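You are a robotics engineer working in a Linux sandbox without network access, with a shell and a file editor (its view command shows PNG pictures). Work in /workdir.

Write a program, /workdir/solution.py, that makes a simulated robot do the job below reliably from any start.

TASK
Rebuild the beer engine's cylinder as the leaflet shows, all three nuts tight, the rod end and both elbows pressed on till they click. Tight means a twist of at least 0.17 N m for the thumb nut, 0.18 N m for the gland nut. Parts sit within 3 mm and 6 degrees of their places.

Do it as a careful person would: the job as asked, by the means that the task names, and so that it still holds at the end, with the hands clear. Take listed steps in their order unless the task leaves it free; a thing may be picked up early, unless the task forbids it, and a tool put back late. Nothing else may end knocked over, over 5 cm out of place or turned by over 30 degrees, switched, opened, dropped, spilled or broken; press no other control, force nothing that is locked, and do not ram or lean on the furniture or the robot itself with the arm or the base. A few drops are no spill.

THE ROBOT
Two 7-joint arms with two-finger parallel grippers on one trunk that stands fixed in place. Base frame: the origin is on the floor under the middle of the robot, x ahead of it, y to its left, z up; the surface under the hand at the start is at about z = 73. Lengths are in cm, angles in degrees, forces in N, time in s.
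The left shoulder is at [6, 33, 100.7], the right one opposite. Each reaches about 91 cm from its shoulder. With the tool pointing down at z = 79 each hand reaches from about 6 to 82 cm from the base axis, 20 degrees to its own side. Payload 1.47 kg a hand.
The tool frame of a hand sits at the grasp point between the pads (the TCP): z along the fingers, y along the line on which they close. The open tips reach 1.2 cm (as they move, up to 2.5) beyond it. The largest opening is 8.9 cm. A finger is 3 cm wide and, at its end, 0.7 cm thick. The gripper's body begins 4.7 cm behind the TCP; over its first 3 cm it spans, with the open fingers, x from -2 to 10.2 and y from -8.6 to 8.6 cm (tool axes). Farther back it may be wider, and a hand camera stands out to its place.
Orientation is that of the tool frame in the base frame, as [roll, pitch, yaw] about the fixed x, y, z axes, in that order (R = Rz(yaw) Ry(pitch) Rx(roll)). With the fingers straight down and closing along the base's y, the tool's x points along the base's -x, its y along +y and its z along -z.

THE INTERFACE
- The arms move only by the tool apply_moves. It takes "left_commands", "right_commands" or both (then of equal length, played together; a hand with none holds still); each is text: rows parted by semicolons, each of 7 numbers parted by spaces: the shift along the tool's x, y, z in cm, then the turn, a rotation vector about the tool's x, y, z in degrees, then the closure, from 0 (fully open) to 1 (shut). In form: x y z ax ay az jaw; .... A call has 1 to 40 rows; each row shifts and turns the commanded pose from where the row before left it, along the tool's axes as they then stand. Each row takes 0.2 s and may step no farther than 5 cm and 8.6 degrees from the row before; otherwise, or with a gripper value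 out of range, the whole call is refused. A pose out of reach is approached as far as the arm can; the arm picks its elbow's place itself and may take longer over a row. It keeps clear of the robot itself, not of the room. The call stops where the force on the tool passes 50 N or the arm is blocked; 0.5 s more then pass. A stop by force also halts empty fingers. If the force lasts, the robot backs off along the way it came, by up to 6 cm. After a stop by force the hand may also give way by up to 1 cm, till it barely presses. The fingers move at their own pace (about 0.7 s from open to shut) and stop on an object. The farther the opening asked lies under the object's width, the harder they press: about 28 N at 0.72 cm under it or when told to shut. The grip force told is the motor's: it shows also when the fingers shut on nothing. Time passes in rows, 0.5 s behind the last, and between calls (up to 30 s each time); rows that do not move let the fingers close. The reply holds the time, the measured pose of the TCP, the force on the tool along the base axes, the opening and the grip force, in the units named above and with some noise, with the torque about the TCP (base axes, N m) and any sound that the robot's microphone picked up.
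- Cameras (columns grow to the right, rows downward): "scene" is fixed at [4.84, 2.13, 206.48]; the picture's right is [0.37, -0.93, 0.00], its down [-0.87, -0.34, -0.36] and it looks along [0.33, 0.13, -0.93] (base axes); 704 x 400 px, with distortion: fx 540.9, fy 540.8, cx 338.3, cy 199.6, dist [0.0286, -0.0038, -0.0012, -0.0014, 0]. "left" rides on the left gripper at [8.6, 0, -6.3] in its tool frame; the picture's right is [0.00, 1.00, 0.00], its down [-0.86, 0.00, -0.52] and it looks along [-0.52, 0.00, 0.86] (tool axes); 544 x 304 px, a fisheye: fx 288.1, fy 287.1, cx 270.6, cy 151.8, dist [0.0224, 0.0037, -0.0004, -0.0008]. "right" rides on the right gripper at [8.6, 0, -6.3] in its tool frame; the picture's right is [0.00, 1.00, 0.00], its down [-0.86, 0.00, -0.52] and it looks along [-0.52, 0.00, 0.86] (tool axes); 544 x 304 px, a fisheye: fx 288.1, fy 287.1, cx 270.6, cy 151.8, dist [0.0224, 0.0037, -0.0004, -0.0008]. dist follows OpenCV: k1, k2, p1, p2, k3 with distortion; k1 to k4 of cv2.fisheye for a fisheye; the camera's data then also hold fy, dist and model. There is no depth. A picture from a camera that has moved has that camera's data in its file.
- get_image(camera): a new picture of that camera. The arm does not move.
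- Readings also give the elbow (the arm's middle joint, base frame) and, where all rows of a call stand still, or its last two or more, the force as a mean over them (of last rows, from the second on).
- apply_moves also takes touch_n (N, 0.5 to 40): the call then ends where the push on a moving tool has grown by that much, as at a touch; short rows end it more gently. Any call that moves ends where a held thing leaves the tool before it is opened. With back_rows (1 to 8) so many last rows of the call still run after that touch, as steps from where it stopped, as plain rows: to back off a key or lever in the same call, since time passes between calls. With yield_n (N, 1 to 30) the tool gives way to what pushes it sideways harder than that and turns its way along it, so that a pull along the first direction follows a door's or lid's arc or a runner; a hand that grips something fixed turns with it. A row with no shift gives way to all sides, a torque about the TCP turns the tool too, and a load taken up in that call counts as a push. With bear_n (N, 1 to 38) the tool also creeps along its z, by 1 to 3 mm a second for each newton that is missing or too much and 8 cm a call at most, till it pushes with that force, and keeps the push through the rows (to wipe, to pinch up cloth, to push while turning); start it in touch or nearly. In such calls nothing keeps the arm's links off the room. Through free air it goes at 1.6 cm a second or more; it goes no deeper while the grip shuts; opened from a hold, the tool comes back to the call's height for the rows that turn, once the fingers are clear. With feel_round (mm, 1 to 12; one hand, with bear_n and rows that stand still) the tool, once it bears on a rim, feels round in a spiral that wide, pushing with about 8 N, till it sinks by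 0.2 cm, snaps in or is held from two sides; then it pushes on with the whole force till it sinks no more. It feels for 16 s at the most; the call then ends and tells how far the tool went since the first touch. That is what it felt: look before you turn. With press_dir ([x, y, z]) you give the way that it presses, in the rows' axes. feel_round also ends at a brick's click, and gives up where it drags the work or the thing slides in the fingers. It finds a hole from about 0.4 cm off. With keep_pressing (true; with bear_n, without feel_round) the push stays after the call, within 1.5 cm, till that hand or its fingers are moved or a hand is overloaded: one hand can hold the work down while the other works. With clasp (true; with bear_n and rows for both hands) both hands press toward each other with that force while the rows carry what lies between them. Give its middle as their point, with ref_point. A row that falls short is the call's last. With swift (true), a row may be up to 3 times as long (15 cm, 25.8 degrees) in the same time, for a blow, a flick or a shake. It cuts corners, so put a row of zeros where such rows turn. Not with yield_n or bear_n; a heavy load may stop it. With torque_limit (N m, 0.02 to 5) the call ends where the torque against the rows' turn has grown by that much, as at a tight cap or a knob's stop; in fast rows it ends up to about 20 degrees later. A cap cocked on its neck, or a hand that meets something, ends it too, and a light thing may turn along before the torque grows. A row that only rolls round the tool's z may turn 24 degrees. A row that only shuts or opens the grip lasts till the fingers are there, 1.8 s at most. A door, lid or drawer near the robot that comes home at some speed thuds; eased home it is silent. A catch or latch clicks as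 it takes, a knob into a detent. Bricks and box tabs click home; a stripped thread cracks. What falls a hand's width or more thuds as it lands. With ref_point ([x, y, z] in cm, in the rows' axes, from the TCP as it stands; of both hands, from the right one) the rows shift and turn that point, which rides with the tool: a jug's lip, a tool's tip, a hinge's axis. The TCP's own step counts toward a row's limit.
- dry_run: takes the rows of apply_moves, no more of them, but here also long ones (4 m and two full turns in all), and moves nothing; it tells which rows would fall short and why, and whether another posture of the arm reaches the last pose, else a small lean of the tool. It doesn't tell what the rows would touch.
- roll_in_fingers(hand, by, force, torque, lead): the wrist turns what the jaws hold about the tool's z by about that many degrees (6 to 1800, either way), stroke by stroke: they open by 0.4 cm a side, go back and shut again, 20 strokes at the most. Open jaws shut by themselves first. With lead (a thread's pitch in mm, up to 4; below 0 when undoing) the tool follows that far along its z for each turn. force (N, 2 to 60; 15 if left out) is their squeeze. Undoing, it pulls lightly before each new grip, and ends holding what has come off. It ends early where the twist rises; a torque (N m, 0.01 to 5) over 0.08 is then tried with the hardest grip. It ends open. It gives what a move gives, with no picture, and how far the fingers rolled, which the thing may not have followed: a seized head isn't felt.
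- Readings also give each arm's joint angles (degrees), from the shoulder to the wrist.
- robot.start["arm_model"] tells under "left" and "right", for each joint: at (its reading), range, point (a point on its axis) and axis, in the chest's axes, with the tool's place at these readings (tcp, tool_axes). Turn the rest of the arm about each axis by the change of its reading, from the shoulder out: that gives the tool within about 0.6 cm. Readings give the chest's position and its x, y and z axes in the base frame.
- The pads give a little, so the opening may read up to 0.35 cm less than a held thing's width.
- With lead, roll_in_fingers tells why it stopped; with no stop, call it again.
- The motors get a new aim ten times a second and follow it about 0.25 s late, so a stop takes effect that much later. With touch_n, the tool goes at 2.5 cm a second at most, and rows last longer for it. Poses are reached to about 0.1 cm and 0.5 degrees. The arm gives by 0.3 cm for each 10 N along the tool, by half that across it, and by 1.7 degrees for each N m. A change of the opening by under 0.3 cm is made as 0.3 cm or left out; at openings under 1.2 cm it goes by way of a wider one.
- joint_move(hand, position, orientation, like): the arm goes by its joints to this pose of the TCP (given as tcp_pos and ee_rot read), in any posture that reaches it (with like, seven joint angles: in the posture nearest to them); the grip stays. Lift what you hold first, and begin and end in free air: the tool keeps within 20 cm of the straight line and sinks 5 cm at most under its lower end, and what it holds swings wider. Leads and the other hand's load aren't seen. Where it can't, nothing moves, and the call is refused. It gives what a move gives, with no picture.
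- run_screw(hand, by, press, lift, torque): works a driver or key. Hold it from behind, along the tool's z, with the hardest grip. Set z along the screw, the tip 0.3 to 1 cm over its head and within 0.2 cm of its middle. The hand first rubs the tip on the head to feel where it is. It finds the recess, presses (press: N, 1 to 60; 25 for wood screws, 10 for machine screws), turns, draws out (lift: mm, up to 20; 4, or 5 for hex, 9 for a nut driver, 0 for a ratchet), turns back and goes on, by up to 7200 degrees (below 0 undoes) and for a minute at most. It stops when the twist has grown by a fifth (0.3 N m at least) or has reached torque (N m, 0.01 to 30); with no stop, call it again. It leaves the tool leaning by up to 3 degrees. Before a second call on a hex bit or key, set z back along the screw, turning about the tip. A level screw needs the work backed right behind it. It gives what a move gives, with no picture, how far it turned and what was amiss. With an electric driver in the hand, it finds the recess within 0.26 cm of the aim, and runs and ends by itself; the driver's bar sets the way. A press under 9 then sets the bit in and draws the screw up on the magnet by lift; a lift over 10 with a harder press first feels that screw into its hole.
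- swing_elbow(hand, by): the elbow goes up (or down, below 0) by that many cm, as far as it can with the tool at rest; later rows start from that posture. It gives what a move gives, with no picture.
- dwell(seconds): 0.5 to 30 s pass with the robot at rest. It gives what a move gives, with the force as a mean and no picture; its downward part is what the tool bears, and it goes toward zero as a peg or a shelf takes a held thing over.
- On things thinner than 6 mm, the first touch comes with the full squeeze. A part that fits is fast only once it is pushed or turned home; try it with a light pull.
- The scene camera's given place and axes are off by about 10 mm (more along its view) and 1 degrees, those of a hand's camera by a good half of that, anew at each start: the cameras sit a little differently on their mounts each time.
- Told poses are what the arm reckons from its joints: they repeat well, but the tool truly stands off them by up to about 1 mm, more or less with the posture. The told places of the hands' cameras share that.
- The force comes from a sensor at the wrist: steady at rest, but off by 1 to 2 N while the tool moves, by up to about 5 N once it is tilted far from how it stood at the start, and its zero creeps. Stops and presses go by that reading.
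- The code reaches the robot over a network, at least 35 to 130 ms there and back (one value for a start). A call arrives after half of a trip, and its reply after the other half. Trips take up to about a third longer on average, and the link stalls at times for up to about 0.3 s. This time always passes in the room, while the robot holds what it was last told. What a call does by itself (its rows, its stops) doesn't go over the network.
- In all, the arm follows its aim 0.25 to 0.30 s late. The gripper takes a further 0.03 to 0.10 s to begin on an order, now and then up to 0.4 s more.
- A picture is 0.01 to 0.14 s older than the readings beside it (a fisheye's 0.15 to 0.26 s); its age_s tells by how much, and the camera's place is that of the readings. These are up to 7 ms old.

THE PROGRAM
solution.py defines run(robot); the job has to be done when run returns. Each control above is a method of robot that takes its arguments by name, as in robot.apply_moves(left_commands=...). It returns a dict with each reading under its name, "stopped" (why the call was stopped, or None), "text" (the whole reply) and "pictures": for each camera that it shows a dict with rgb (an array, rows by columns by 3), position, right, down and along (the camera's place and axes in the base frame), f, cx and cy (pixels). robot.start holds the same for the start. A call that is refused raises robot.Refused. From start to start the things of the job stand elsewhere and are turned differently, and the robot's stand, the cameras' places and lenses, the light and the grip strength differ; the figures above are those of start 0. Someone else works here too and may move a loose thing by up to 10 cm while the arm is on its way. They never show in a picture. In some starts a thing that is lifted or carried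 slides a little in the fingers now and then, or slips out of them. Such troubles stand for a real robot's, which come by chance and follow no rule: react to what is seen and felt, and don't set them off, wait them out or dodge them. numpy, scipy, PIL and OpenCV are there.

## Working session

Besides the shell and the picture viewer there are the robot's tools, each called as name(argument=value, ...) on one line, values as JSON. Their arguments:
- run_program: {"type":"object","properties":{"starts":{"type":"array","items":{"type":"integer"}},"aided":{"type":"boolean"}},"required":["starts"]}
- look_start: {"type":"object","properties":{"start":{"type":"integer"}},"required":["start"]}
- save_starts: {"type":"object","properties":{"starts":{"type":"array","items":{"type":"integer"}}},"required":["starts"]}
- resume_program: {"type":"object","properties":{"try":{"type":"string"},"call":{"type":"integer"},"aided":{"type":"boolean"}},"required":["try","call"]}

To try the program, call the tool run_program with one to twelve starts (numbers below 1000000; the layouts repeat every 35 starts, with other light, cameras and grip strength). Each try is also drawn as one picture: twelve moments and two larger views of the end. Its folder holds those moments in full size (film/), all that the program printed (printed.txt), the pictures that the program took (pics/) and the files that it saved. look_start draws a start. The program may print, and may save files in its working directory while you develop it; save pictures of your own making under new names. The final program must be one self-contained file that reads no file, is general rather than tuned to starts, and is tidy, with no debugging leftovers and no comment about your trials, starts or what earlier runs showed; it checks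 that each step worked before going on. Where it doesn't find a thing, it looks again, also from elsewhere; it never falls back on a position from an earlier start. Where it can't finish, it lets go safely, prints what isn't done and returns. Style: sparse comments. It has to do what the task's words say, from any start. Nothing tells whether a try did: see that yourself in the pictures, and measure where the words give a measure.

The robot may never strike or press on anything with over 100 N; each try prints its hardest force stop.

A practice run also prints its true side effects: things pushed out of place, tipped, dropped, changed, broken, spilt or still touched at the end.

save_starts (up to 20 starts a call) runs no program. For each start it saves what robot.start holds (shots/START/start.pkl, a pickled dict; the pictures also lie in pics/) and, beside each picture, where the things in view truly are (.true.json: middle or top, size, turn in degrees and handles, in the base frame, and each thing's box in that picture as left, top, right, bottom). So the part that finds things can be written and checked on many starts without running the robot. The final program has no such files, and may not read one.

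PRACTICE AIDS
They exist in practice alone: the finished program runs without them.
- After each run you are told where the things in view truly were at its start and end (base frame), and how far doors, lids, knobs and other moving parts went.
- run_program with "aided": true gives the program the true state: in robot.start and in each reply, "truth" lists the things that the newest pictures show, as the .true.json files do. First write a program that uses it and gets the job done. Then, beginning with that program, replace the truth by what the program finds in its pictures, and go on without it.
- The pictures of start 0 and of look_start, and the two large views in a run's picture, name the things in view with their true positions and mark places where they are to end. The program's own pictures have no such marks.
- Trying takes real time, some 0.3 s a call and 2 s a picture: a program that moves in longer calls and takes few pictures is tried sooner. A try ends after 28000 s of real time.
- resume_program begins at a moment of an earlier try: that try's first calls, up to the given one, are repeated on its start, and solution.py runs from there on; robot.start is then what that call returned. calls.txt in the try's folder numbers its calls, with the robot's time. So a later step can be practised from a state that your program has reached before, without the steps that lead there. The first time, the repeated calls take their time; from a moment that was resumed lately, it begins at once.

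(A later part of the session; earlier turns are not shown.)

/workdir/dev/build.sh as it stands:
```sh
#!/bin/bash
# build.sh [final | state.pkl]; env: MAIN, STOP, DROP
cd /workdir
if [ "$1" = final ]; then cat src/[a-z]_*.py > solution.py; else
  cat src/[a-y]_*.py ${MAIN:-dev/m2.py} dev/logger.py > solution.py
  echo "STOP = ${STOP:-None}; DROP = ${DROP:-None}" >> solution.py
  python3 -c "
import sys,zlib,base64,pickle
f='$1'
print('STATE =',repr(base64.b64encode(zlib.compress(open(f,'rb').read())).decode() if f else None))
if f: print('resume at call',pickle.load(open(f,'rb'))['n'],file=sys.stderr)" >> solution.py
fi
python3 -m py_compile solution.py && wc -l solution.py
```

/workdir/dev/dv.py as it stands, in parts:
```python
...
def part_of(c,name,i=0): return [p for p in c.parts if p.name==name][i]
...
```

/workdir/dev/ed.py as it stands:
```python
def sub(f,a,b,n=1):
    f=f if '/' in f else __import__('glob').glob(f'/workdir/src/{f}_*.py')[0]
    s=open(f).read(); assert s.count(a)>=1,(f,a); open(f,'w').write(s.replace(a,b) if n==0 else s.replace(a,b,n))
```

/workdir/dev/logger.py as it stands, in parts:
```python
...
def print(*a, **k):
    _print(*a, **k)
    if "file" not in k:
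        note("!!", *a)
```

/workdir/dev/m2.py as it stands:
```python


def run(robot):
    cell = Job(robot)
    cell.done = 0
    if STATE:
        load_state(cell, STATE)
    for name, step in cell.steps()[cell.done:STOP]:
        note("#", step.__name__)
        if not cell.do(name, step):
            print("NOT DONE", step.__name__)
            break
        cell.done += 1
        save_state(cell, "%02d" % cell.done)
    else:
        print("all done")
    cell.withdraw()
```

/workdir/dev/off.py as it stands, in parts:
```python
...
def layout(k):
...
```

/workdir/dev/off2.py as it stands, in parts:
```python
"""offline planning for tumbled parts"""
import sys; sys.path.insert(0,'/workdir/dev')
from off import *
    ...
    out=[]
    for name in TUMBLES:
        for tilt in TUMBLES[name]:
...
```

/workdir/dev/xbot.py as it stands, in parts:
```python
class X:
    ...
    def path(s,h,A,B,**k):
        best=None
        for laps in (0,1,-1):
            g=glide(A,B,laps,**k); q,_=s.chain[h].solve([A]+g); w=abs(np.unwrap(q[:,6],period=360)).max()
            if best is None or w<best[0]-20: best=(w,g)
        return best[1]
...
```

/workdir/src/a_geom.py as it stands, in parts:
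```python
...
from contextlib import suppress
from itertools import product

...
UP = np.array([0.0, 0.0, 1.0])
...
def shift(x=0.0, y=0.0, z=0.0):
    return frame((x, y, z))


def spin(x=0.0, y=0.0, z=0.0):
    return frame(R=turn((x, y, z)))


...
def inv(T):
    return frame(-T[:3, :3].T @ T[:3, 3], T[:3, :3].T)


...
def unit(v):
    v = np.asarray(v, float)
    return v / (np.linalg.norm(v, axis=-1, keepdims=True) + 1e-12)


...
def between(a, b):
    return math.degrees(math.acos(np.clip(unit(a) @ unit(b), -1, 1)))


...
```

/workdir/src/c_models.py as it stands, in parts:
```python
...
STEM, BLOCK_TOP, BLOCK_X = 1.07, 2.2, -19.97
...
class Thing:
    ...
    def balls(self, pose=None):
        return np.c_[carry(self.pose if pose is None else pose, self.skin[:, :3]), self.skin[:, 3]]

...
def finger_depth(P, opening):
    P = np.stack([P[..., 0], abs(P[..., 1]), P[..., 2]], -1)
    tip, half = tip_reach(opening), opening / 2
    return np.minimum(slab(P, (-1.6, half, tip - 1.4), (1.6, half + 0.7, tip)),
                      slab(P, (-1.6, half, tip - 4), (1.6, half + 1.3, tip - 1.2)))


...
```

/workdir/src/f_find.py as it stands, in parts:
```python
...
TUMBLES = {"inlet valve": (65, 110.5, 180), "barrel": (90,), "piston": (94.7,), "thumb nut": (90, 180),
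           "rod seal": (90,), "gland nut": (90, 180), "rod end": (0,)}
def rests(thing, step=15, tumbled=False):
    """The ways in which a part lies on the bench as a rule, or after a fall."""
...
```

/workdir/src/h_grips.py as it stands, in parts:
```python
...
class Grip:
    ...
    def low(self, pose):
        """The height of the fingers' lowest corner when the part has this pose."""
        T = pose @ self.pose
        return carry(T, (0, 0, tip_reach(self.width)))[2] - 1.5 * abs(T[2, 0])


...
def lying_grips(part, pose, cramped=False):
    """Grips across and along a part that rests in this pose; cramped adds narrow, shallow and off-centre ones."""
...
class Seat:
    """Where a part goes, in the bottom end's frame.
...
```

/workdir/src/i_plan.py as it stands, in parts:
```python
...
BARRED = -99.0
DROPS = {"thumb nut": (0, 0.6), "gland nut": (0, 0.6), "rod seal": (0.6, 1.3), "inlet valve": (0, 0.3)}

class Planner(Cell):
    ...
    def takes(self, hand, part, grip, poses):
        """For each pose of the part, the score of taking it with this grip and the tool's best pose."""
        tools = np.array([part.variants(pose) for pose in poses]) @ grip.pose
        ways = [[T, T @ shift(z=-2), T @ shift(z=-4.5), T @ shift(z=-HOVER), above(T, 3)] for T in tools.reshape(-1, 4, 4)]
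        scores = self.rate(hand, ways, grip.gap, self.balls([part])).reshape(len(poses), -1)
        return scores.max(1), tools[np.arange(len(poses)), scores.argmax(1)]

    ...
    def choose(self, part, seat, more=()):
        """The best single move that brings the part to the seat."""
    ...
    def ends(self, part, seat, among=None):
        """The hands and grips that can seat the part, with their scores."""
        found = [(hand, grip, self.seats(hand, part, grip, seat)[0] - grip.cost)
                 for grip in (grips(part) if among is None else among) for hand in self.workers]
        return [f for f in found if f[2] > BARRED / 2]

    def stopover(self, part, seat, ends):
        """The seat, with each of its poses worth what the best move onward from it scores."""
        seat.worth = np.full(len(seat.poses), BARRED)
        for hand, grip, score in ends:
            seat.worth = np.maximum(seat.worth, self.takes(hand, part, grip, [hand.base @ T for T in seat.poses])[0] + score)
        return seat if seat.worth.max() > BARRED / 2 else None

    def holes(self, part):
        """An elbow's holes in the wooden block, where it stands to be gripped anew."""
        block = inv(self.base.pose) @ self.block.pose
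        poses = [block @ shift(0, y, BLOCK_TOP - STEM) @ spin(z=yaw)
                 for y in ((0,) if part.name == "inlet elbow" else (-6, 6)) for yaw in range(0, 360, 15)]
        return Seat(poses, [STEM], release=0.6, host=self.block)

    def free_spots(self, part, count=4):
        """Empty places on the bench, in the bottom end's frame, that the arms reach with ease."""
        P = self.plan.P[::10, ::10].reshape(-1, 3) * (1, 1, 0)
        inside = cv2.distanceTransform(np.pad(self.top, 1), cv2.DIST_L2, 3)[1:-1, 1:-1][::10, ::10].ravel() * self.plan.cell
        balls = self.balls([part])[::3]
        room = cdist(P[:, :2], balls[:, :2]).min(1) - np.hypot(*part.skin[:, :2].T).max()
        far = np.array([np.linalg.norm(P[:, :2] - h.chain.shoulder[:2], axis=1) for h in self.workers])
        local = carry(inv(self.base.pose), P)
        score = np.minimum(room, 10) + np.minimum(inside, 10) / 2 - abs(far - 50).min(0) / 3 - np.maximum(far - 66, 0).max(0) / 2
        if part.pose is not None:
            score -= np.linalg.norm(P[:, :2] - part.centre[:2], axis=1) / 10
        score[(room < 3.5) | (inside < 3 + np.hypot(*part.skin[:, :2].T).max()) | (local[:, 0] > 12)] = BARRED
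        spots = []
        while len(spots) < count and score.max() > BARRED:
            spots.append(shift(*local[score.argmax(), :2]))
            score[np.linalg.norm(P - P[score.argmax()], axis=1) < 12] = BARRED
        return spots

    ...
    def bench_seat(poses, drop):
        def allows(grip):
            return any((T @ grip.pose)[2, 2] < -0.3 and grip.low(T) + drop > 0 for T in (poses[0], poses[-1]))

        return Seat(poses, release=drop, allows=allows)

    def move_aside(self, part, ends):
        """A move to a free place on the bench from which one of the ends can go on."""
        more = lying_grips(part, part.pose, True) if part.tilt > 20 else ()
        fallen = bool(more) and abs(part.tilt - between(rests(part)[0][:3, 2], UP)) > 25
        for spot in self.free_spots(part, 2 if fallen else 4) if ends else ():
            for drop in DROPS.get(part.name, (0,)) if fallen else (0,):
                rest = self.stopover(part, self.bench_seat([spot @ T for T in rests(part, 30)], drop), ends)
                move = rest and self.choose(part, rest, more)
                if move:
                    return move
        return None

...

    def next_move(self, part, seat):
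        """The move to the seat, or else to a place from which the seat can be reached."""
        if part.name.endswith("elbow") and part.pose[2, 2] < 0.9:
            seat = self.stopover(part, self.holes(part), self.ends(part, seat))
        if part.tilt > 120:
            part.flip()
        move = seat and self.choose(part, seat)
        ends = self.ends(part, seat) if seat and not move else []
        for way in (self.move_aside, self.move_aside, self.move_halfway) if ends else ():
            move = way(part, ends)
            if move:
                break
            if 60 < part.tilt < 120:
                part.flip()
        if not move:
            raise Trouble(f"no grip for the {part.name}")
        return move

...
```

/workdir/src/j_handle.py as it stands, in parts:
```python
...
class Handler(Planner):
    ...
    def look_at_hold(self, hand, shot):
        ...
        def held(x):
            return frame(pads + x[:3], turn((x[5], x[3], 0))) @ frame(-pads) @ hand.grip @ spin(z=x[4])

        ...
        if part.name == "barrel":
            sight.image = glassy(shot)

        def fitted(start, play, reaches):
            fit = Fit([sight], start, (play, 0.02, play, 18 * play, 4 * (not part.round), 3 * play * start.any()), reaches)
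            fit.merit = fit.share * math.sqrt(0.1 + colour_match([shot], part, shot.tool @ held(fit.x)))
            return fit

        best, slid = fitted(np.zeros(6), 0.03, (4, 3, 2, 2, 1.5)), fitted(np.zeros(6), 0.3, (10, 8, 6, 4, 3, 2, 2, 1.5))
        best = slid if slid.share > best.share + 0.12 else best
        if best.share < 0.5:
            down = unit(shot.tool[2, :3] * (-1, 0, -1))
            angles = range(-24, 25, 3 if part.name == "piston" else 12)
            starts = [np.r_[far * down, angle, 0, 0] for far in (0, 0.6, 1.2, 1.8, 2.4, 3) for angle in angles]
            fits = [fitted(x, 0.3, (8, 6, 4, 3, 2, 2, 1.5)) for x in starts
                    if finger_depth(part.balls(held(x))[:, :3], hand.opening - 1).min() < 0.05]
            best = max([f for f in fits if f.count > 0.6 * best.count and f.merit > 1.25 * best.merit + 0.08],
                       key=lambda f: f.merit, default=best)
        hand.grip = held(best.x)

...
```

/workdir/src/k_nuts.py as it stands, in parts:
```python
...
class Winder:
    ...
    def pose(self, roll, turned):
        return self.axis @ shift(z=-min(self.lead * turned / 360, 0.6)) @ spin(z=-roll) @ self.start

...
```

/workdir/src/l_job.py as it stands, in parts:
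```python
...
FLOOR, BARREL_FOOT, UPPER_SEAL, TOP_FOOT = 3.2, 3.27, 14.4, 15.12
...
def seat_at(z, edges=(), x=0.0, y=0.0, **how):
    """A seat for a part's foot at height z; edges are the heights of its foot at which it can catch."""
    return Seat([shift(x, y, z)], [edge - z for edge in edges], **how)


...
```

```bash
cd /workdir; cat >> dev/ed.py <<'EOF'
def cut(f,start,end,new):
    f=f if '/' in f else __import__('glob').glob(f'/workdir/src/{f}_*.py')[0]
    a=open(f).read(); i=a.index(start); j=a.index(end,i) if end else len(a); open(f,'w').write(a[:i]+new+a[j:])
EOF
cat > /tmp/e4.py <<'EOF'
import sys; sys.path.insert(0,'/workdir/dev')
from ed import sub,cut
cut('i','''    def move_aside(''','''    def next_move(''','''    def stands(self, part, ends):
        """Places where a part can be put down the usual way up so that one of the ends can go on."""
        fallen = abs(part.tilt - between(rests(part)[0][:3, 2], UP)) > 25
        seats = (self.bench_seat([spot @ T for T in rests(part, 30)], drop) for spot in self.free_spots(part)
                 for drop in (DROPS.get(part.name, (0,)) if fallen else (0,)))
        if fallen and part.name == "inlet valve":
            seats = [self.holes(part)]
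        return filter(None, (self.stopover(part, seat, ends) for seat in seats))

    def move_aside(self, part, ends):
        more = lying_grips(part, part.pose, True) if part.tilt > 20 else ()
        return next(filter(None, (self.choose(part, seat, more) for seat in self.stands(part, ends))), None)

    def move_halfway(self, part, ends):
        """A move that lays a fallen part on its side so that the next one can stand it up."""
        more, others = lying_grips(part, part.pose, True), self.balls([part])[::3, :3]
        for tilt in (tilt for tilt in TUMBLES.get(part.name, ()) if 70 < tilt < 160):
            sides = [T for T in rests(part, 30, True) if abs(between(T[:3, 2], UP) - tilt) < 1]
            ways, onward = sorted(lying_grips(part, sides[0], True), key=lambda g: g.cost), []
            for seat in islice(self.stands(part, ends), 2):
                onward += self.ends(part, seat, [g for g in ways if g.pitch < 80 and seat.allows(g)][:16])
            for spot in self.free_spots(part):
                poses = [spot @ T for T in sides if cdist(part.balls(self.base.pose @ spot @ T)[::3, :3], others).min() > 2]
                side = poses and self.stopover(part, self.bench_seat(poses, DROPS.get(part.name, (0,))[-1]), onward)
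                move = side and self.choose(part, side, more)
                if move:
                    return move
        return None

''')
sub('a','from itertools import product','from itertools import islice, product')
cut('i','''    def holes(''','''    def free_spots(''','''    def holes(self, part):
        """The holes of the wooden block in which a part with a stem can stand to be gripped anew."""
        block, stem = inv(self.base.pose) @ self.block.pose, 1.35 if part.round else STEM
        places = {"inlet elbow": (0,), "outlet elbow": (-6, 6)}.get(part.name, (-6, 0, 6))
        poses = [block @ shift(0, y, BLOCK_TOP - stem) @ spin(z=yaw)
                 for y in places for yaw in range(0, 360, 360 if part.round else 15)]
        return Seat(poses, [stem], release=stem - 0.47, host=self.block)

''')
sub('i',''', "inlet valve": (0, 0.3)}''','}')
cut('j','''        best, slid = fitted(''','''        hand.grip = held(best.x)''','''        kept, slid = fitted(np.zeros(6), 0.03, (4, 3, 2, 2, 1.5)), fitted(np.zeros(6), 0.3, (10, 8, 6, 4, 3, 2, 2, 1.5))
        best, long = slid if slid.share > kept.share + 0.12 else kept, part.name == "piston"
        if (kept if long else best).share < 0.5:
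            down = unit(shot.tool[2, :3] * (-1, 0, -1))
            starts = [np.r_[far * down, angle, 0, 0] for far in np.arange(0, 3.1, 0.6) for angle in range(-24, 25, 3 if long else 12)]
            fits = [fitted(x, 0.3, (8, 6, 4, 3, 2, 2, 1.5)) for x in starts
                    if finger_depth(part.balls(held(x))[:, :3], hand.opening - 1).min() < 0.05]
            least = max(1.25 * (kept if long else best).merit + 0.08, best.merit + 0.02)
            best = max([f for f in fits if f.count > 0.6 * best.count and f.merit > least], key=lambda f: f.merit, default=best)
''')
EOF
python3 /tmp/e4.py; sed -i 's/for name in TUMBLES:/for name in (eval(sys.argv[2]) if len(sys.argv)>2 else TUMBLES):/' dev/off2.py
export OMP_NUM_THREADS=1 OPENBLAS_NUM_THREADS=1
(timeout 500 python3 dev/off2.py "[0,2,4,6]" "['inlet valve','barrel','thumb nut']" > /tmp/o1.txt 2>&1 &) ; timeout 480 python3 dev/off2.py "[1,3,5,7]" "['inlet valve','barrel','thumb nut']"; cat /tmp/o1.txt; bash dev/build.sh
```

```text
1 inlet val65:[0s] inlet val110:FAIL[41s] inlet val180:FAIL[63s] barrel90:l78>90d0,l65>0d0,[10s] thumb nut90:l65>0d0,[1s] thumb nut180:r125>90d0.6,l65>0d0,[11s]
3 inlet val65:[0s] inlet val110:FAIL[31s] inlet val180:FAIL[34s] barrel90:[0s] thumb nut90:l89>90d0.6,r65>0d0,[18s] thumb nut180:r125>90d0.6,l65>0d0,[18s]
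5 inlet val65:FAIL[13s] inlet val110:FAIL[18s] inlet val180:FAIL[25s] barrel90:r50>0d0,[4s] thumb nut90:r65>0d0,[1s] thumb nut180:r125>90d0.6,l65>0d0,[11s]
7 inlet val65:r40>0d0.8800000000000001,[11s] inlet val110:FAIL[25s] inlet val180:FAIL[42s] barrel90:r50>0d0,[1s] thumb nut90:r65>0d0,[1s] thumb nut180:l130>90d0.6,r65>0d0,[12s]
0 inlet val65:l77>0d0.8800000000000001,[12s] inlet val110:FAIL[21s] inlet val180:FAIL[33s] barrel90:l50>0d0,[1s] thumb nut90:r65>0d0,[1s] thumb nut180:r125>90d0.6,r65>0d0,[14s]
2 inlet val65:[0s] inlet val110:FAIL[19s] inlet val180:FAIL[25s] barrel90:FAIL[7s] thumb nut90:r65>0d0,[1s] thumb nut180:r125>90d0.6,r65>0d0,[9s]
4 inlet val65:[0s] inlet val110:FAIL[28s] inlet val180:FAIL[35s] barrel90:[0s] thumb nut90:r65>0d0,[2s] thumb nut180:r125>90d0.6,l65>0d0,[16s]
6 inlet val65:[0s] inlet val110:FAIL[36s] inlet val180:FAIL[26s] barrel90:FAIL[13s] thumb nut90:l90>90d0.6,l65>0d0,[12s] thumb nut180:r130>90d0.6,l65>0d0,[12s]
2659 solution.py
```

```bash
cd /workdir; cat > /tmp/t.py <<'EOF'
import sys; sys.path.insert(0,'/workdir/dev')
from off import *
for k in (0,1,3):
    c=layout(k); p=part_of(c,'inlet valve')
    rs=[T for T in rests(p,30,True) if abs(between(T[:3,2],UP)-110.5)<1]
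    spot=c.free_spots(p)[0]
    gs=[g for g in lying_grips(p,rs[0],True) if g.pitch<82]
    print(k,len(gs))
    seen=set()
    for g in sorted(gs,key=lambda g:g.cost):
        key=(round(g.pitch),round(g.low(np.eye(4)),1),round(g.pose[2,0],1))
        if key in seen: continue
        seen.add(key)
        if len(seen)>14: break
        print('  ',key,'take',[round(c.takes(h,p,g,[c.base.pose@spot@T for T in rs])[0].max(),1) for h in c.workers],'holes',[round(c.seats(h,p,g,c.holes(p))[0],1) for h in c.workers],'seat',[round(c.seats(h,p,g,seat_at(1.8,[FLOOR],release=0.9))[0],1) for h in c.workers])
EOF
python3 /tmp/t.py
```

```text
0 112
   (76, np.float64(-0.7), np.float64(-1.0)) take [np.float64(2.1), np.float64(2.0)] holes [np.float64(-99.0), np.float64(-99.0)] seat [np.float64(-99.0), np.float64(-99.0)]
   (76, np.float64(-0.7), np.float64(1.0)) take [np.float64(2.1), np.float64(2.1)] holes [np.float64(-99.0), np.float64(-99.0)] seat [np.float64(-99.0), np.float64(-99.0)]
   (70, np.float64(-0.8), np.float64(0.9)) take [np.float64(2.0), np.float64(2.0)] holes [np.float64(-99.0), np.float64(-99.0)] seat [np.float64(-99.0), np.float64(-99.0)]
   (66, np.float64(-0.8), np.float64(-0.9)) take [np.float64(2.0), np.float64(2.0)] holes [np.float64(-99.0), np.float64(-99.0)] seat [np.float64(-99.0), np.float64(-99.0)]
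   (61, np.float64(-0.9), np.float64(-0.9)) take [np.float64(2.0), np.float64(2.0)] holes [np.float64(-99.0), np.float64(-99.0)] seat [np.float64(-99.0), np.float64(-99.0)]
   (56, np.float64(-0.9), np.float64(-0.8)) take [np.float64(1.8), np.float64(2.0)] holes [np.float64(-99.0), np.float64(-99.0)] seat [np.float64(-99.0), np.float64(-99.0)]
   (48, np.float64(-0.9), np.float64(-0.7)) take [np.float64(-99.0), np.float64(1.8)] holes [np.float64(-99.0), np.float64(-99.0)] seat [np.float64(-99.0), np.float64(-99.0)]
   (76, np.float64(-0.3), np.float64(-1.0)) take [np.float64(2.1), np.float64(2.0)] holes [np.float64(-99.0), np.float64(-99.0)] seat [np.float64(-99.0), np.float64(-99.0)]
   (76, np.float64(-1.1), np.float64(-1.0)) take [np.float64(2.1), np.float64(2.0)] holes [np.float64(-99.0), np.float64(-99.0)] seat [np.float64(-99.0), np.float64(-99.0)]
   (76, np.float64(-0.3), np.float64(1.0)) take [np.float64(2.1), np.float64(2.1)] holes [np.float64(-99.0), np.float64(-99.0)] seat [np.float64(-99.0), np.float64(-99.0)]
   (76, np.float64(-1.1), np.float64(1.0)) take [np.float64(2.1), np.float64(2.1)] holes [np.float64(-99.0), np.float64(-99.0)] seat [np.float64(-99.0), np.float64(-99.0)]
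   (70, np.float64(-0.4), np.float64(0.9)) take [np.float64(1.8), np.float64(2.0)] holes [np.float64(-99.0), np.float64(-99.0)] seat [np.float64(-99.0), np.float64(-99.0)]
   (70, np.float64(-1.2), np.float64(0.9)) take [np.float64(2.0), np.float64(2.0)] holes [np.float64(-99.0), np.float64(-99.0)] seat [np.float64(-99.0), np.float64(-99.0)]
   (66, np.float64(-0.4), np.float64(-0.9)) take [np.float64(2.0), np.float64(2.0)] holes [np.float64(-99.0), np.float64(-99.0)] seat [np.float64(-99.0), np.float64(-99.0)]
1 112
   (76, np.float64(-0.7), np.float64(-1.0)) take [np.float64(2.0), np.float64(2.0)] holes [np.float64(-99.0), np.float64(-99.0)] seat [np.float64(-99.0), np.float64(-99.0)]
   (76, np.float64(-0.7), np.float64(1.0)) take [np.float64(2.2), np.float64(2.1)] holes [np.float64(-99.0), np.float64(-99.0)] seat [np.float64(-99.0), np.float64(-99.0)]
   (70, np.float64(-0.8), np.float64(0.9)) take [np.float64(2.0), np.float64(2.0)] holes [np.float64(-99.0), np.float64(-99.0)] seat [np.float64(-99.0), np.float64(-99.0)]
   (66, np.float64(-0.8), np.float64(-0.9)) take [np.float64(2.0), np.float64(2.0)] holes [np.float64(-99.0), np.float64(-99.0)] seat [np.float64(-99.0), np.float64(-99.0)]
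   (61, np.float64(-0.9), np.float64(-0.9)) take [np.float64(2.0), np.float64(2.0)] holes [np.float64(-99.0), np.float64(-99.0)] seat [np.float64(-99.0), np.float64(-99.0)]
   (56, np.float64(-0.9), np.float64(-0.8)) take [np.float64(2.0), np.float64(1.9)] holes [np.float64(-99.0), np.float64(-99.0)] seat [np.float64(-99.0), np.float64(-99.0)]
   (48, np.float64(-0.9), np.float64(-0.7)) take [np.float64(1.9), np.float64(1.7)] holes [np.float64(-99.0), np.float64(-99.0)] seat [np.float64(-99.0), np.float64(-99.0)]
   (76, np.float64(-0.3), np.float64(-1.0)) take [np.float64(2.0), np.float64(2.0)] holes [np.float64(-99.0), np.float64(-99.0)] seat [np.float64(-99.0), np.float64(-99.0)]
   (76, np.float64(-1.1), np.float64(-1.0)) take [np.float64(2.0), np.float64(2.0)] holes [np.float64(-99.0), np.float64(-99.0)] seat [np.float64(-99.0), np.float64(-99.0)]
   (76, np.float64(-0.3), np.float64(1.0)) take [np.float64(2.2), np.float64(2.1)] holes [np.float64(-99.0), np.float64(-99.0)] seat [np.float64(-99.0), np.float64(-99.0)]
   (76, np.float64(-1.1), np.float64(1.0)) take [np.float64(2.2), np.float64(2.1)] holes [np.float64(-99.0), np.float64(-99.0)] seat [np.float64(-99.0), np.float64(-99.0)]
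   (70, np.float64(-0.4), np.float64(0.9)) take [np.float64(2.0), np.float64(2.0)] holes [np.float64(-99.0), np.float64(-99.0)] seat [np.float64(-99.0), np.float64(-99.0)]
   (70, np.float64(-1.2), np.float64(0.9)) take [np.float64(2.0), np.float64(2.0)] holes [np.float64(-99.0), np.float64(-99.0)] seat [np.float64(-99.0), np.float64(-99.0)]
   (66, np.float64(-0.4), np.float64(-0.9)) take [np.float64(2.0), np.float64(2.0)] holes [np.float64(-99.0), np.float64(-99.0)] seat [np.float64(-99.0), np.float64(-99.0)]
3 112
   (76, np.float64(-0.7), np.float64(-1.0)) take [np.float64(2.0), np.float64(2.0)] holes [np.float64(-99.0), np.float64(-99.0)] seat [np.float64(-99.0), np.float64(-99.0)]
   (76, np.float64(-0.7), np.float64(1.0)) take [np.float64(2.1), np.float64(2.2)] holes [np.float64(-99.0), np.float64(-99.0)] seat [np.float64(-99.0), np.float64(-99.0)]
   (70, np.float64(-0.8), np.float64(0.9)) take [np.float64(2.0), np.float64(2.0)] holes [np.float64(-99.0), np.float64(-99.0)] seat [np.float64(-99.0), np.float64(-99.0)]
   (66, np.float64(-0.8), np.float64(-0.9)) take [np.float64(1.9), np.float64(2.0)] holes [np.float64(-99.0), np.float64(-99.0)] seat [np.float64(-99.0), np.float64(-99.0)]
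   (61, np.float64(-0.9), np.float64(-0.9)) take [np.float64(1.8), np.float64(1.9)] holes [np.float64(-99.0), np.float64(-99.0)] seat [np.float64(-99.0), np.float64(-99.0)]
   (56, np.float64(-0.9), np.float64(-0.8)) take [np.float64(1.6), np.float64(1.3)] holes [np.float64(-99.0), np.float64(-99.0)] seat [np.float64(-99.0), np.float64(-99.0)]
   (48, np.float64(-0.9), np.float64(-0.7)) take [np.float64(1.4), np.float64(1.0)] holes [np.float64(-99.0), np.float64(-99.0)] seat [np.float64(-99.0), np.float64(-99.0)]
   (76, np.float64(-0.3), np.float64(-1.0)) take [np.float64(2.0), np.float64(2.0)] holes [np.float64(-99.0), np.float64(-99.0)] seat [np.float64(-99.0), np.float64(-99.0)]
   (76, np.float64(-1.1), np.float64(-1.0)) take [np.float64(2.0), np.float64(2.0)] holes [np.float64(-99.0), np.float64(-99.0)] seat [np.float64(-99.0), np.float64(-99.0)]
   (76, np.float64(-0.3), np.float64(1.0)) take [np.float64(2.1), np.float64(2.2)] holes [np.float64(-99.0), np.float64(-99.0)] seat [np.float64(-99.0), np.float64(-99.0)]
   (76, np.float64(-1.1), np.float64(1.0)) take [np.float64(2.1), np.float64(2.2)] holes [np.float64(-99.0), np.float64(-99.0)] seat [np.float64(-99.0), np.float64(-99.0)]
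   (70, np.float64(-0.4), np.float64(0.9)) take [np.float64(2.0), np.float64(2.0)] holes [np.float64(-99.0), np.float64(-99.0)] seat [np.float64(-99.0), np.float64(-99.0)]
   (70, np.float64(-1.2), np.float64(0.9)) take [np.float64(2.0), np.float64(2.0)] holes [np.float64(-99.0), np.float64(-99.0)] seat [np.float64(-99.0), np.float64(-99.0)]
   (66, np.float64(-0.4), np.float64(-0.9)) take [np.float64(1.9), np.float64(2.0)] holes [np.float64(-99.0), np.float64(-99.0)] seat [np.float64(-99.0), np.float64(-99.0)]
```

```bash
cd /workdir; cat > /tmp/e5.py <<'EOF'
import sys; sys.path.insert(0,'/workdir/dev')
from ed import sub,cut
cut('i','''    def holes(''','''    def free_spots(''','''    def holes(self, part):
        """The holes of the wooden block in which a part with a stem can stand to be gripped anew."""
        block = inv(self.base.pose) @ self.block.pose
        if part.name == "inlet valve":
            return Seat([block @ shift(z=BLOCK_TOP - 1.35)], release=1.9, host=self.block)
        poses = [block @ shift(0, y, BLOCK_TOP - STEM) @ spin(z=yaw)
                 for y in ((0,) if part.name == "inlet elbow" else (-6, 6)) for yaw in range(0, 360, 15)]
        return Seat(poses, [STEM], release=0.6, host=self.block)

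''')
sub('i','''for tilt in (tilt for tilt in TUMBLES.get(part.name, ()) if 70 < tilt < 160):''','''for tilt in (tilt for tilt in TUMBLES.get(part.name, ()) if 20 < tilt < 160):''')
sub('i','''[g for g in ways if g.pitch < 80 and seat.allows(g)][:16])''','''[g for g in ways if g.pitch < 80 and seat.allows(g)][:20])''')
sub('i','''            for seat in islice(''','''            ways.sort(key=lambda g: g.low(np.eye(4)) < -0.5)
            for seat in islice(''')
sub('i','''            ways, onward = sorted(lying_grips(part, sides[0], True), key=lambda g: g.cost), []
            ways.sort(key=lambda g: g.low(np.eye(4)) < -0.5)
''','''            ways, onward = sorted(lying_grips(part, sides[0], True), key=lambda g: (g.low(np.eye(4)) < -0.45, g.cost)), []
''')
sub('i','''"rod seal": (0.6, 1.3)}''','''"rod seal": (0.6, 1.3), "inlet valve": (0.3,)}''')
EOF
python3 /tmp/e5.py
export OMP_NUM_THREADS=1 OPENBLAS_NUM_THREADS=1
(timeout 500 python3 dev/off2.py "[0,2,4,6]" "['inlet valve']" > /tmp/o1.txt 2>&1 &) ; timeout 480 python3 dev/off2.py "[1,3,5,7]" "['inlet valve']"; sleep 20; cat /tmp/o1.txt; bash dev/build.sh
```

```text
1 inlet val65:[0s] inlet val110:l76>0d1.9,[14s] inlet val180:r145>110d0.3,r76>0d1.9,[78s]
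3 inlet val65:[0s] inlet val110:r56>0d1.9,[8s] inlet val180:l145>110d0.3,l76>0d1.9,[51s]
5 inlet val65:l40>0d1.9,[5s] inlet val110:l110>110d0.3,r76>0d1.9,[45s] inlet val180:l145>110d0.3,r76>0d1.9,[41s]
7 inlet val65:r53>0d1.9,[2s] inlet val110:r98>65d0.3,l53>0d1.9,[21s] inlet val180:r145>110d0.3,r56>0d1.9,[64s]
0 inlet val65:l66>0d1.9,[6s] inlet val110:l76>0d1.9,[8s] inlet val180:l145>110d0.3,r76>0d1.9,[48s]
2 inlet val65:[0s] inlet val110:r70>0d1.9,[6s] inlet val180:r145>110d0.3,r56>0d1.9,[34s]
4 inlet val65:[0s] inlet val110:r76>0d1.9,[10s] inlet val180:l145>110d0.3,r76>0d1.9,[47s]
6 inlet val65:[0s] inlet val110:l76>0d1.9,[11s] inlet val180:l145>110d0.3,r76>0d1.9,[38s]
2660 solution.py
```

run_program(starts=[71,81,72], aided=true)

```text
start 71: the program ran to its end; ended at 102 s after 39 calls; force stops 0; side effects: none; picture: runs/028_start71/film.png
truly, at the start (base frame, cm): inlet valve middle [44.7, 12.3, 74.4], turned -113.0 degrees; barrel seal middle [39.6, 33.7, 73.3], turned -111.0 degrees; barrel seal middle [44.5, 46.1, 73.3], turned -141.0 degrees; cylinder barrel middle [73.3, 16.9, 78.9], turned 74.0 degrees; piston middle [60.2, 34.0, 83.5], turned -117.0 degrees; piston flap middle [54.7, 48.2, 73.4], turned 40.0 degrees; top end middle [71.4, -4.7, 75.2], turned -89.0 degrees; rod seal middle [54.8, 40.1, 73.5], turned -126.0 degrees; thumb nut middle [53.8, 1.5, 73.9], turned 150.0 degrees; thumb nut middle [76.6, 10.4, 73.9], turned -164.0 degrees; gland nut middle [60.6, 0.8, 74.0], turned 48.0 degrees; rod end middle [46.1, 24.4, 73.9], turned 153.0 degrees; inlet elbow middle [57.9, -6.4, 73.7], turned 34.0 degrees; outlet elbow middle [44.8, 41.3, 73.7], turned 155.0 degrees
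truly, at the end (base frame, cm): inlet valve middle [44.7, 12.3, 74.4], turned -113.0 degrees; barrel seal middle [39.6, 33.7, 73.3], turned -111.0 degrees; barrel seal middle [44.5, 46.1, 73.3], turned -141.0 degrees; cylinder barrel middle [73.3, 16.9, 78.9], turned 74.0 degrees; piston middle [60.2, 34.0, 83.5], turned -117.0 degrees; piston flap middle [54.7, 48.2, 73.4], turned 40.0 degrees; top end middle [71.4, -4.7, 75.2], turned -89.0 degrees; rod seal middle [54.8, 40.1, 73.5], turned -126.0 degrees; thumb nut middle [53.8, 1.5, 73.9], turned 150.0 degrees; thumb nut middle [76.6, 10.4, 73.9], turned -164.0 degrees; gland nut middle [60.6, 0.8, 74.0], turned 48.0 degrees; rod end middle [46.1, 24.4, 73.9], turned 153.0 degrees; inlet elbow middle [57.9, -6.4, 73.7], turned 34.0 degrees; outlet elbow middle [44.8, 41.3, 73.7], turned 155.0 degrees; blue stopper middle [51.3, -53.5, 76.4], turned 90.0 degrees; red stopper middle [51.3, -59.5, 76.4], turned 90.0 degrees
lower_seal: no grip for the barrel seal
lower_seal: no grip for the barrel seal
lower_seal: no grip for the barrel seal
lower_seal: no grip for the barrel seal
lower_seal: no grip for the barrel seal
lower_seal: no grip for the barrel seal
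NOT DONE lower_seal
real 134 cpu 53

start 81: the program ran to its end; ended at 486 s after 267 calls; force stops 1, the hardest at 62 N; side effects: none; picture: runs/028_start81/film.png
truly, at the start (base frame, cm): inlet valve middle [58.1, 36.8, 74.4], turned 73.0 degrees; barrel seal middle [52.3, 14.9, 73.3], turned 146.0 degrees; barrel seal middle [56.9, 28.8, 73.3], turned -103.0 degrees; cylinder barrel middle [64.3, 20.2, 78.9], turned 161.0 degrees; piston middle [67.3, 36.1, 83.5], turned -77.0 degrees; piston flap middle [65.6, 28.1, 73.4], turned 8.0 degrees; top end middle [64.9, -12.7, 75.2], turned 126.0 degrees; rod seal middle [77.7, 40.3, 73.5], turned -87.0 degrees; thumb nut middle [52.5, -7.9, 73.9], turned 65.0 degrees; thumb nut middle [49.1, -19.4, 73.9], turned 109.0 degrees; gland nut middle [51.3, 4.5, 74.0], turned -133.0 degrees; rod end middle [44.0, -8.3, 73.9], turned -57.0 degrees; inlet elbow middle [51.1, 19.4, 73.7], turned -115.0 degrees; outlet elbow middle [44.8, -12.6, 73.7], turned -14.0 degrees
truly, at the end (base frame, cm): inlet valve middle [65.8, 7.0, 76.4], turned -16.0 degrees; barrel seal middle [65.8, 7.0, 76.6], turned -80.0 degrees; barrel seal middle [56.9, 28.8, 73.3], turned -103.0 degrees; cylinder barrel middle [81.9, 3.2, 75.6], turned -179.0 degrees; piston middle [67.3, 36.1, 83.5], turned -77.0 degrees; piston flap middle [65.6, 28.1, 73.4], turned 8.0 degrees; top end middle [64.9, -12.7, 75.2], turned 126.0 degrees; rod seal middle [77.7, 40.3, 73.5], turned -87.0 degrees; thumb nut middle [52.5, -7.9, 73.9], turned 65.0 degrees; thumb nut middle [49.1, -19.4, 73.9], turned 109.0 degrees; gland nut middle [51.3, 4.5, 74.0], turned -133.0 degrees; rod end middle [44.0, -8.3, 73.9], turned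 -57.0 degrees; inlet elbow middle [51.1, 19.4, 73.7], turned -115.0 degrees; outlet elbow middle [44.8, -12.6, 73.7], turned -14.0 degrees
barrel: the barrel is not on its seat
barrel: the barrel is not on its seat
barrel: no grip for the barrel
barrel: no grip for the barrel
barrel: no grip for the barrel
barrel: no grip for the barrel
NOT DONE barrel
real 682 cpu 107

start 72: the program ran to its end; ended at 568 s after 290 calls; force stops 0; side effects: none; picture: runs/028_start72/film.png
truly, at the start (base frame, cm): inlet valve middle [55.7, -53.2, 74.4], turned -31.0 degrees; barrel seal middle [68.4, -28.6, 73.3], turned -131.0 degrees; barrel seal middle [83.9, -29.0, 73.3], turned 157.0 degrees; cylinder barrel middle [67.7, -2.0, 78.9], turned 38.0 degrees; piston middle [58.6, -14.7, 83.5], turned -4.0 degrees; piston flap middle [66.1, -51.8, 73.4], turned 79.0 degrees; top end middle [39.6, -52.5, 75.2], turned -137.0 degrees; rod seal middle [60.5, -25.8, 73.5], turned 96.0 degrees; thumb nut middle [64.6, -58.1, 73.9], turned -115.0 degrees; thumb nut middle [34.0, -45.0, 73.9], turned -118.0 degrees; gland nut middle [55.7, -23.1, 74.0], turned -48.0 degrees; rod end middle [55.0, -61.4, 73.9], turned -92.0 degrees; inlet elbow middle [38.6, -36.8, 73.7], turned 166.0 degrees; outlet elbow middle [23.2, -45.6, 73.7], turned 4.0 degrees
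truly, at the end (base frame, cm): inlet valve middle [58.6, -41.6, 76.5], turned 15.0 degrees; barrel seal middle [58.6, -41.6, 76.5], turned -88.0 degrees; barrel seal middle [83.9, -29.0, 73.3], turned 157.0 degrees; cylinder barrel middle [58.6, -41.6, 82.1], turned 23.0 degrees; piston middle [58.8, -41.6, 86.7], turned -35.0 degrees; piston flap middle [58.3, -41.5, 96.8], turned 23.0 degrees; top end middle [39.6, -52.5, 75.2], turned -137.0 degrees; rod seal middle [60.5, -25.8, 73.5], turned 96.0 degrees; thumb nut middle [64.6, -58.1, 73.9], turned -115.0 degrees; thumb nut middle [34.0, -45.0, 73.9], turned -118.0 degrees; gland nut middle [55.7, -23.1, 74.0], turned -48.0 degrees; rod end middle [55.0, -61.4, 73.9], turned -92.0 degrees; inlet elbow middle [38.6, -36.8, 73.7], turned 166.0 degrees; outlet elbow middle [23.2, -45.6, 73.7], turned 4.0 degrees
flap: the piston flap is not on its seat
flap: not found: piston flap
flap: not found: piston flap
flap: the right hand finds no way to [ 76.  -6. 103.]
flap: the right hand finds no way to [ 76.  -6. 103.]
flap: the right hand finds no way to [ 71.  -4. 103.]
NOT DONE flap
real 676 cpu 44
```

```bash
cd /workdir && ls && wc -l src/*.py && ls runs | tail -8 && for k in 71; do grep -v "  fit" runs/028_start$k/notes.txt | cut -c1-220 | head -60; done
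```

```text
__pycache__
dev
pics
runs
shots
solution.py
src
start0
   219 src/a_geom.py
   178 src/b_shot.py
   165 src/c_models.py
    83 src/d_arm.py
   306 src/e_hand.py
   345 src/f_find.py
   157 src/g_cell.py
   130 src/h_grips.py
   178 src/i_plan.py
   382 src/j_handle.py
    66 src/k_nuts.py
   230 src/l_job.py
     9 src/z_run.py
  2448 total
024_start81
026_start71
026_start81
027_start71
027_start81
028_start71
028_start72
028_start81
[0] # survey
[38] == state 01
[38] # clear_the_way
[38] == state 02
[38] # lower_seal
[38] !! lower_seal: no grip for the barrel seal
[38] !! lower_seal: no grip for the barrel seal
[38] !! lower_seal: no grip for the barrel seal
[38] !! lower_seal: no grip for the barrel seal
[38] !! lower_seal: no grip for the barrel seal
[38] !! lower_seal: no grip for the barrel seal
[38] !! NOT DONE lower_seal
[39] !! real 134 cpu 53
```

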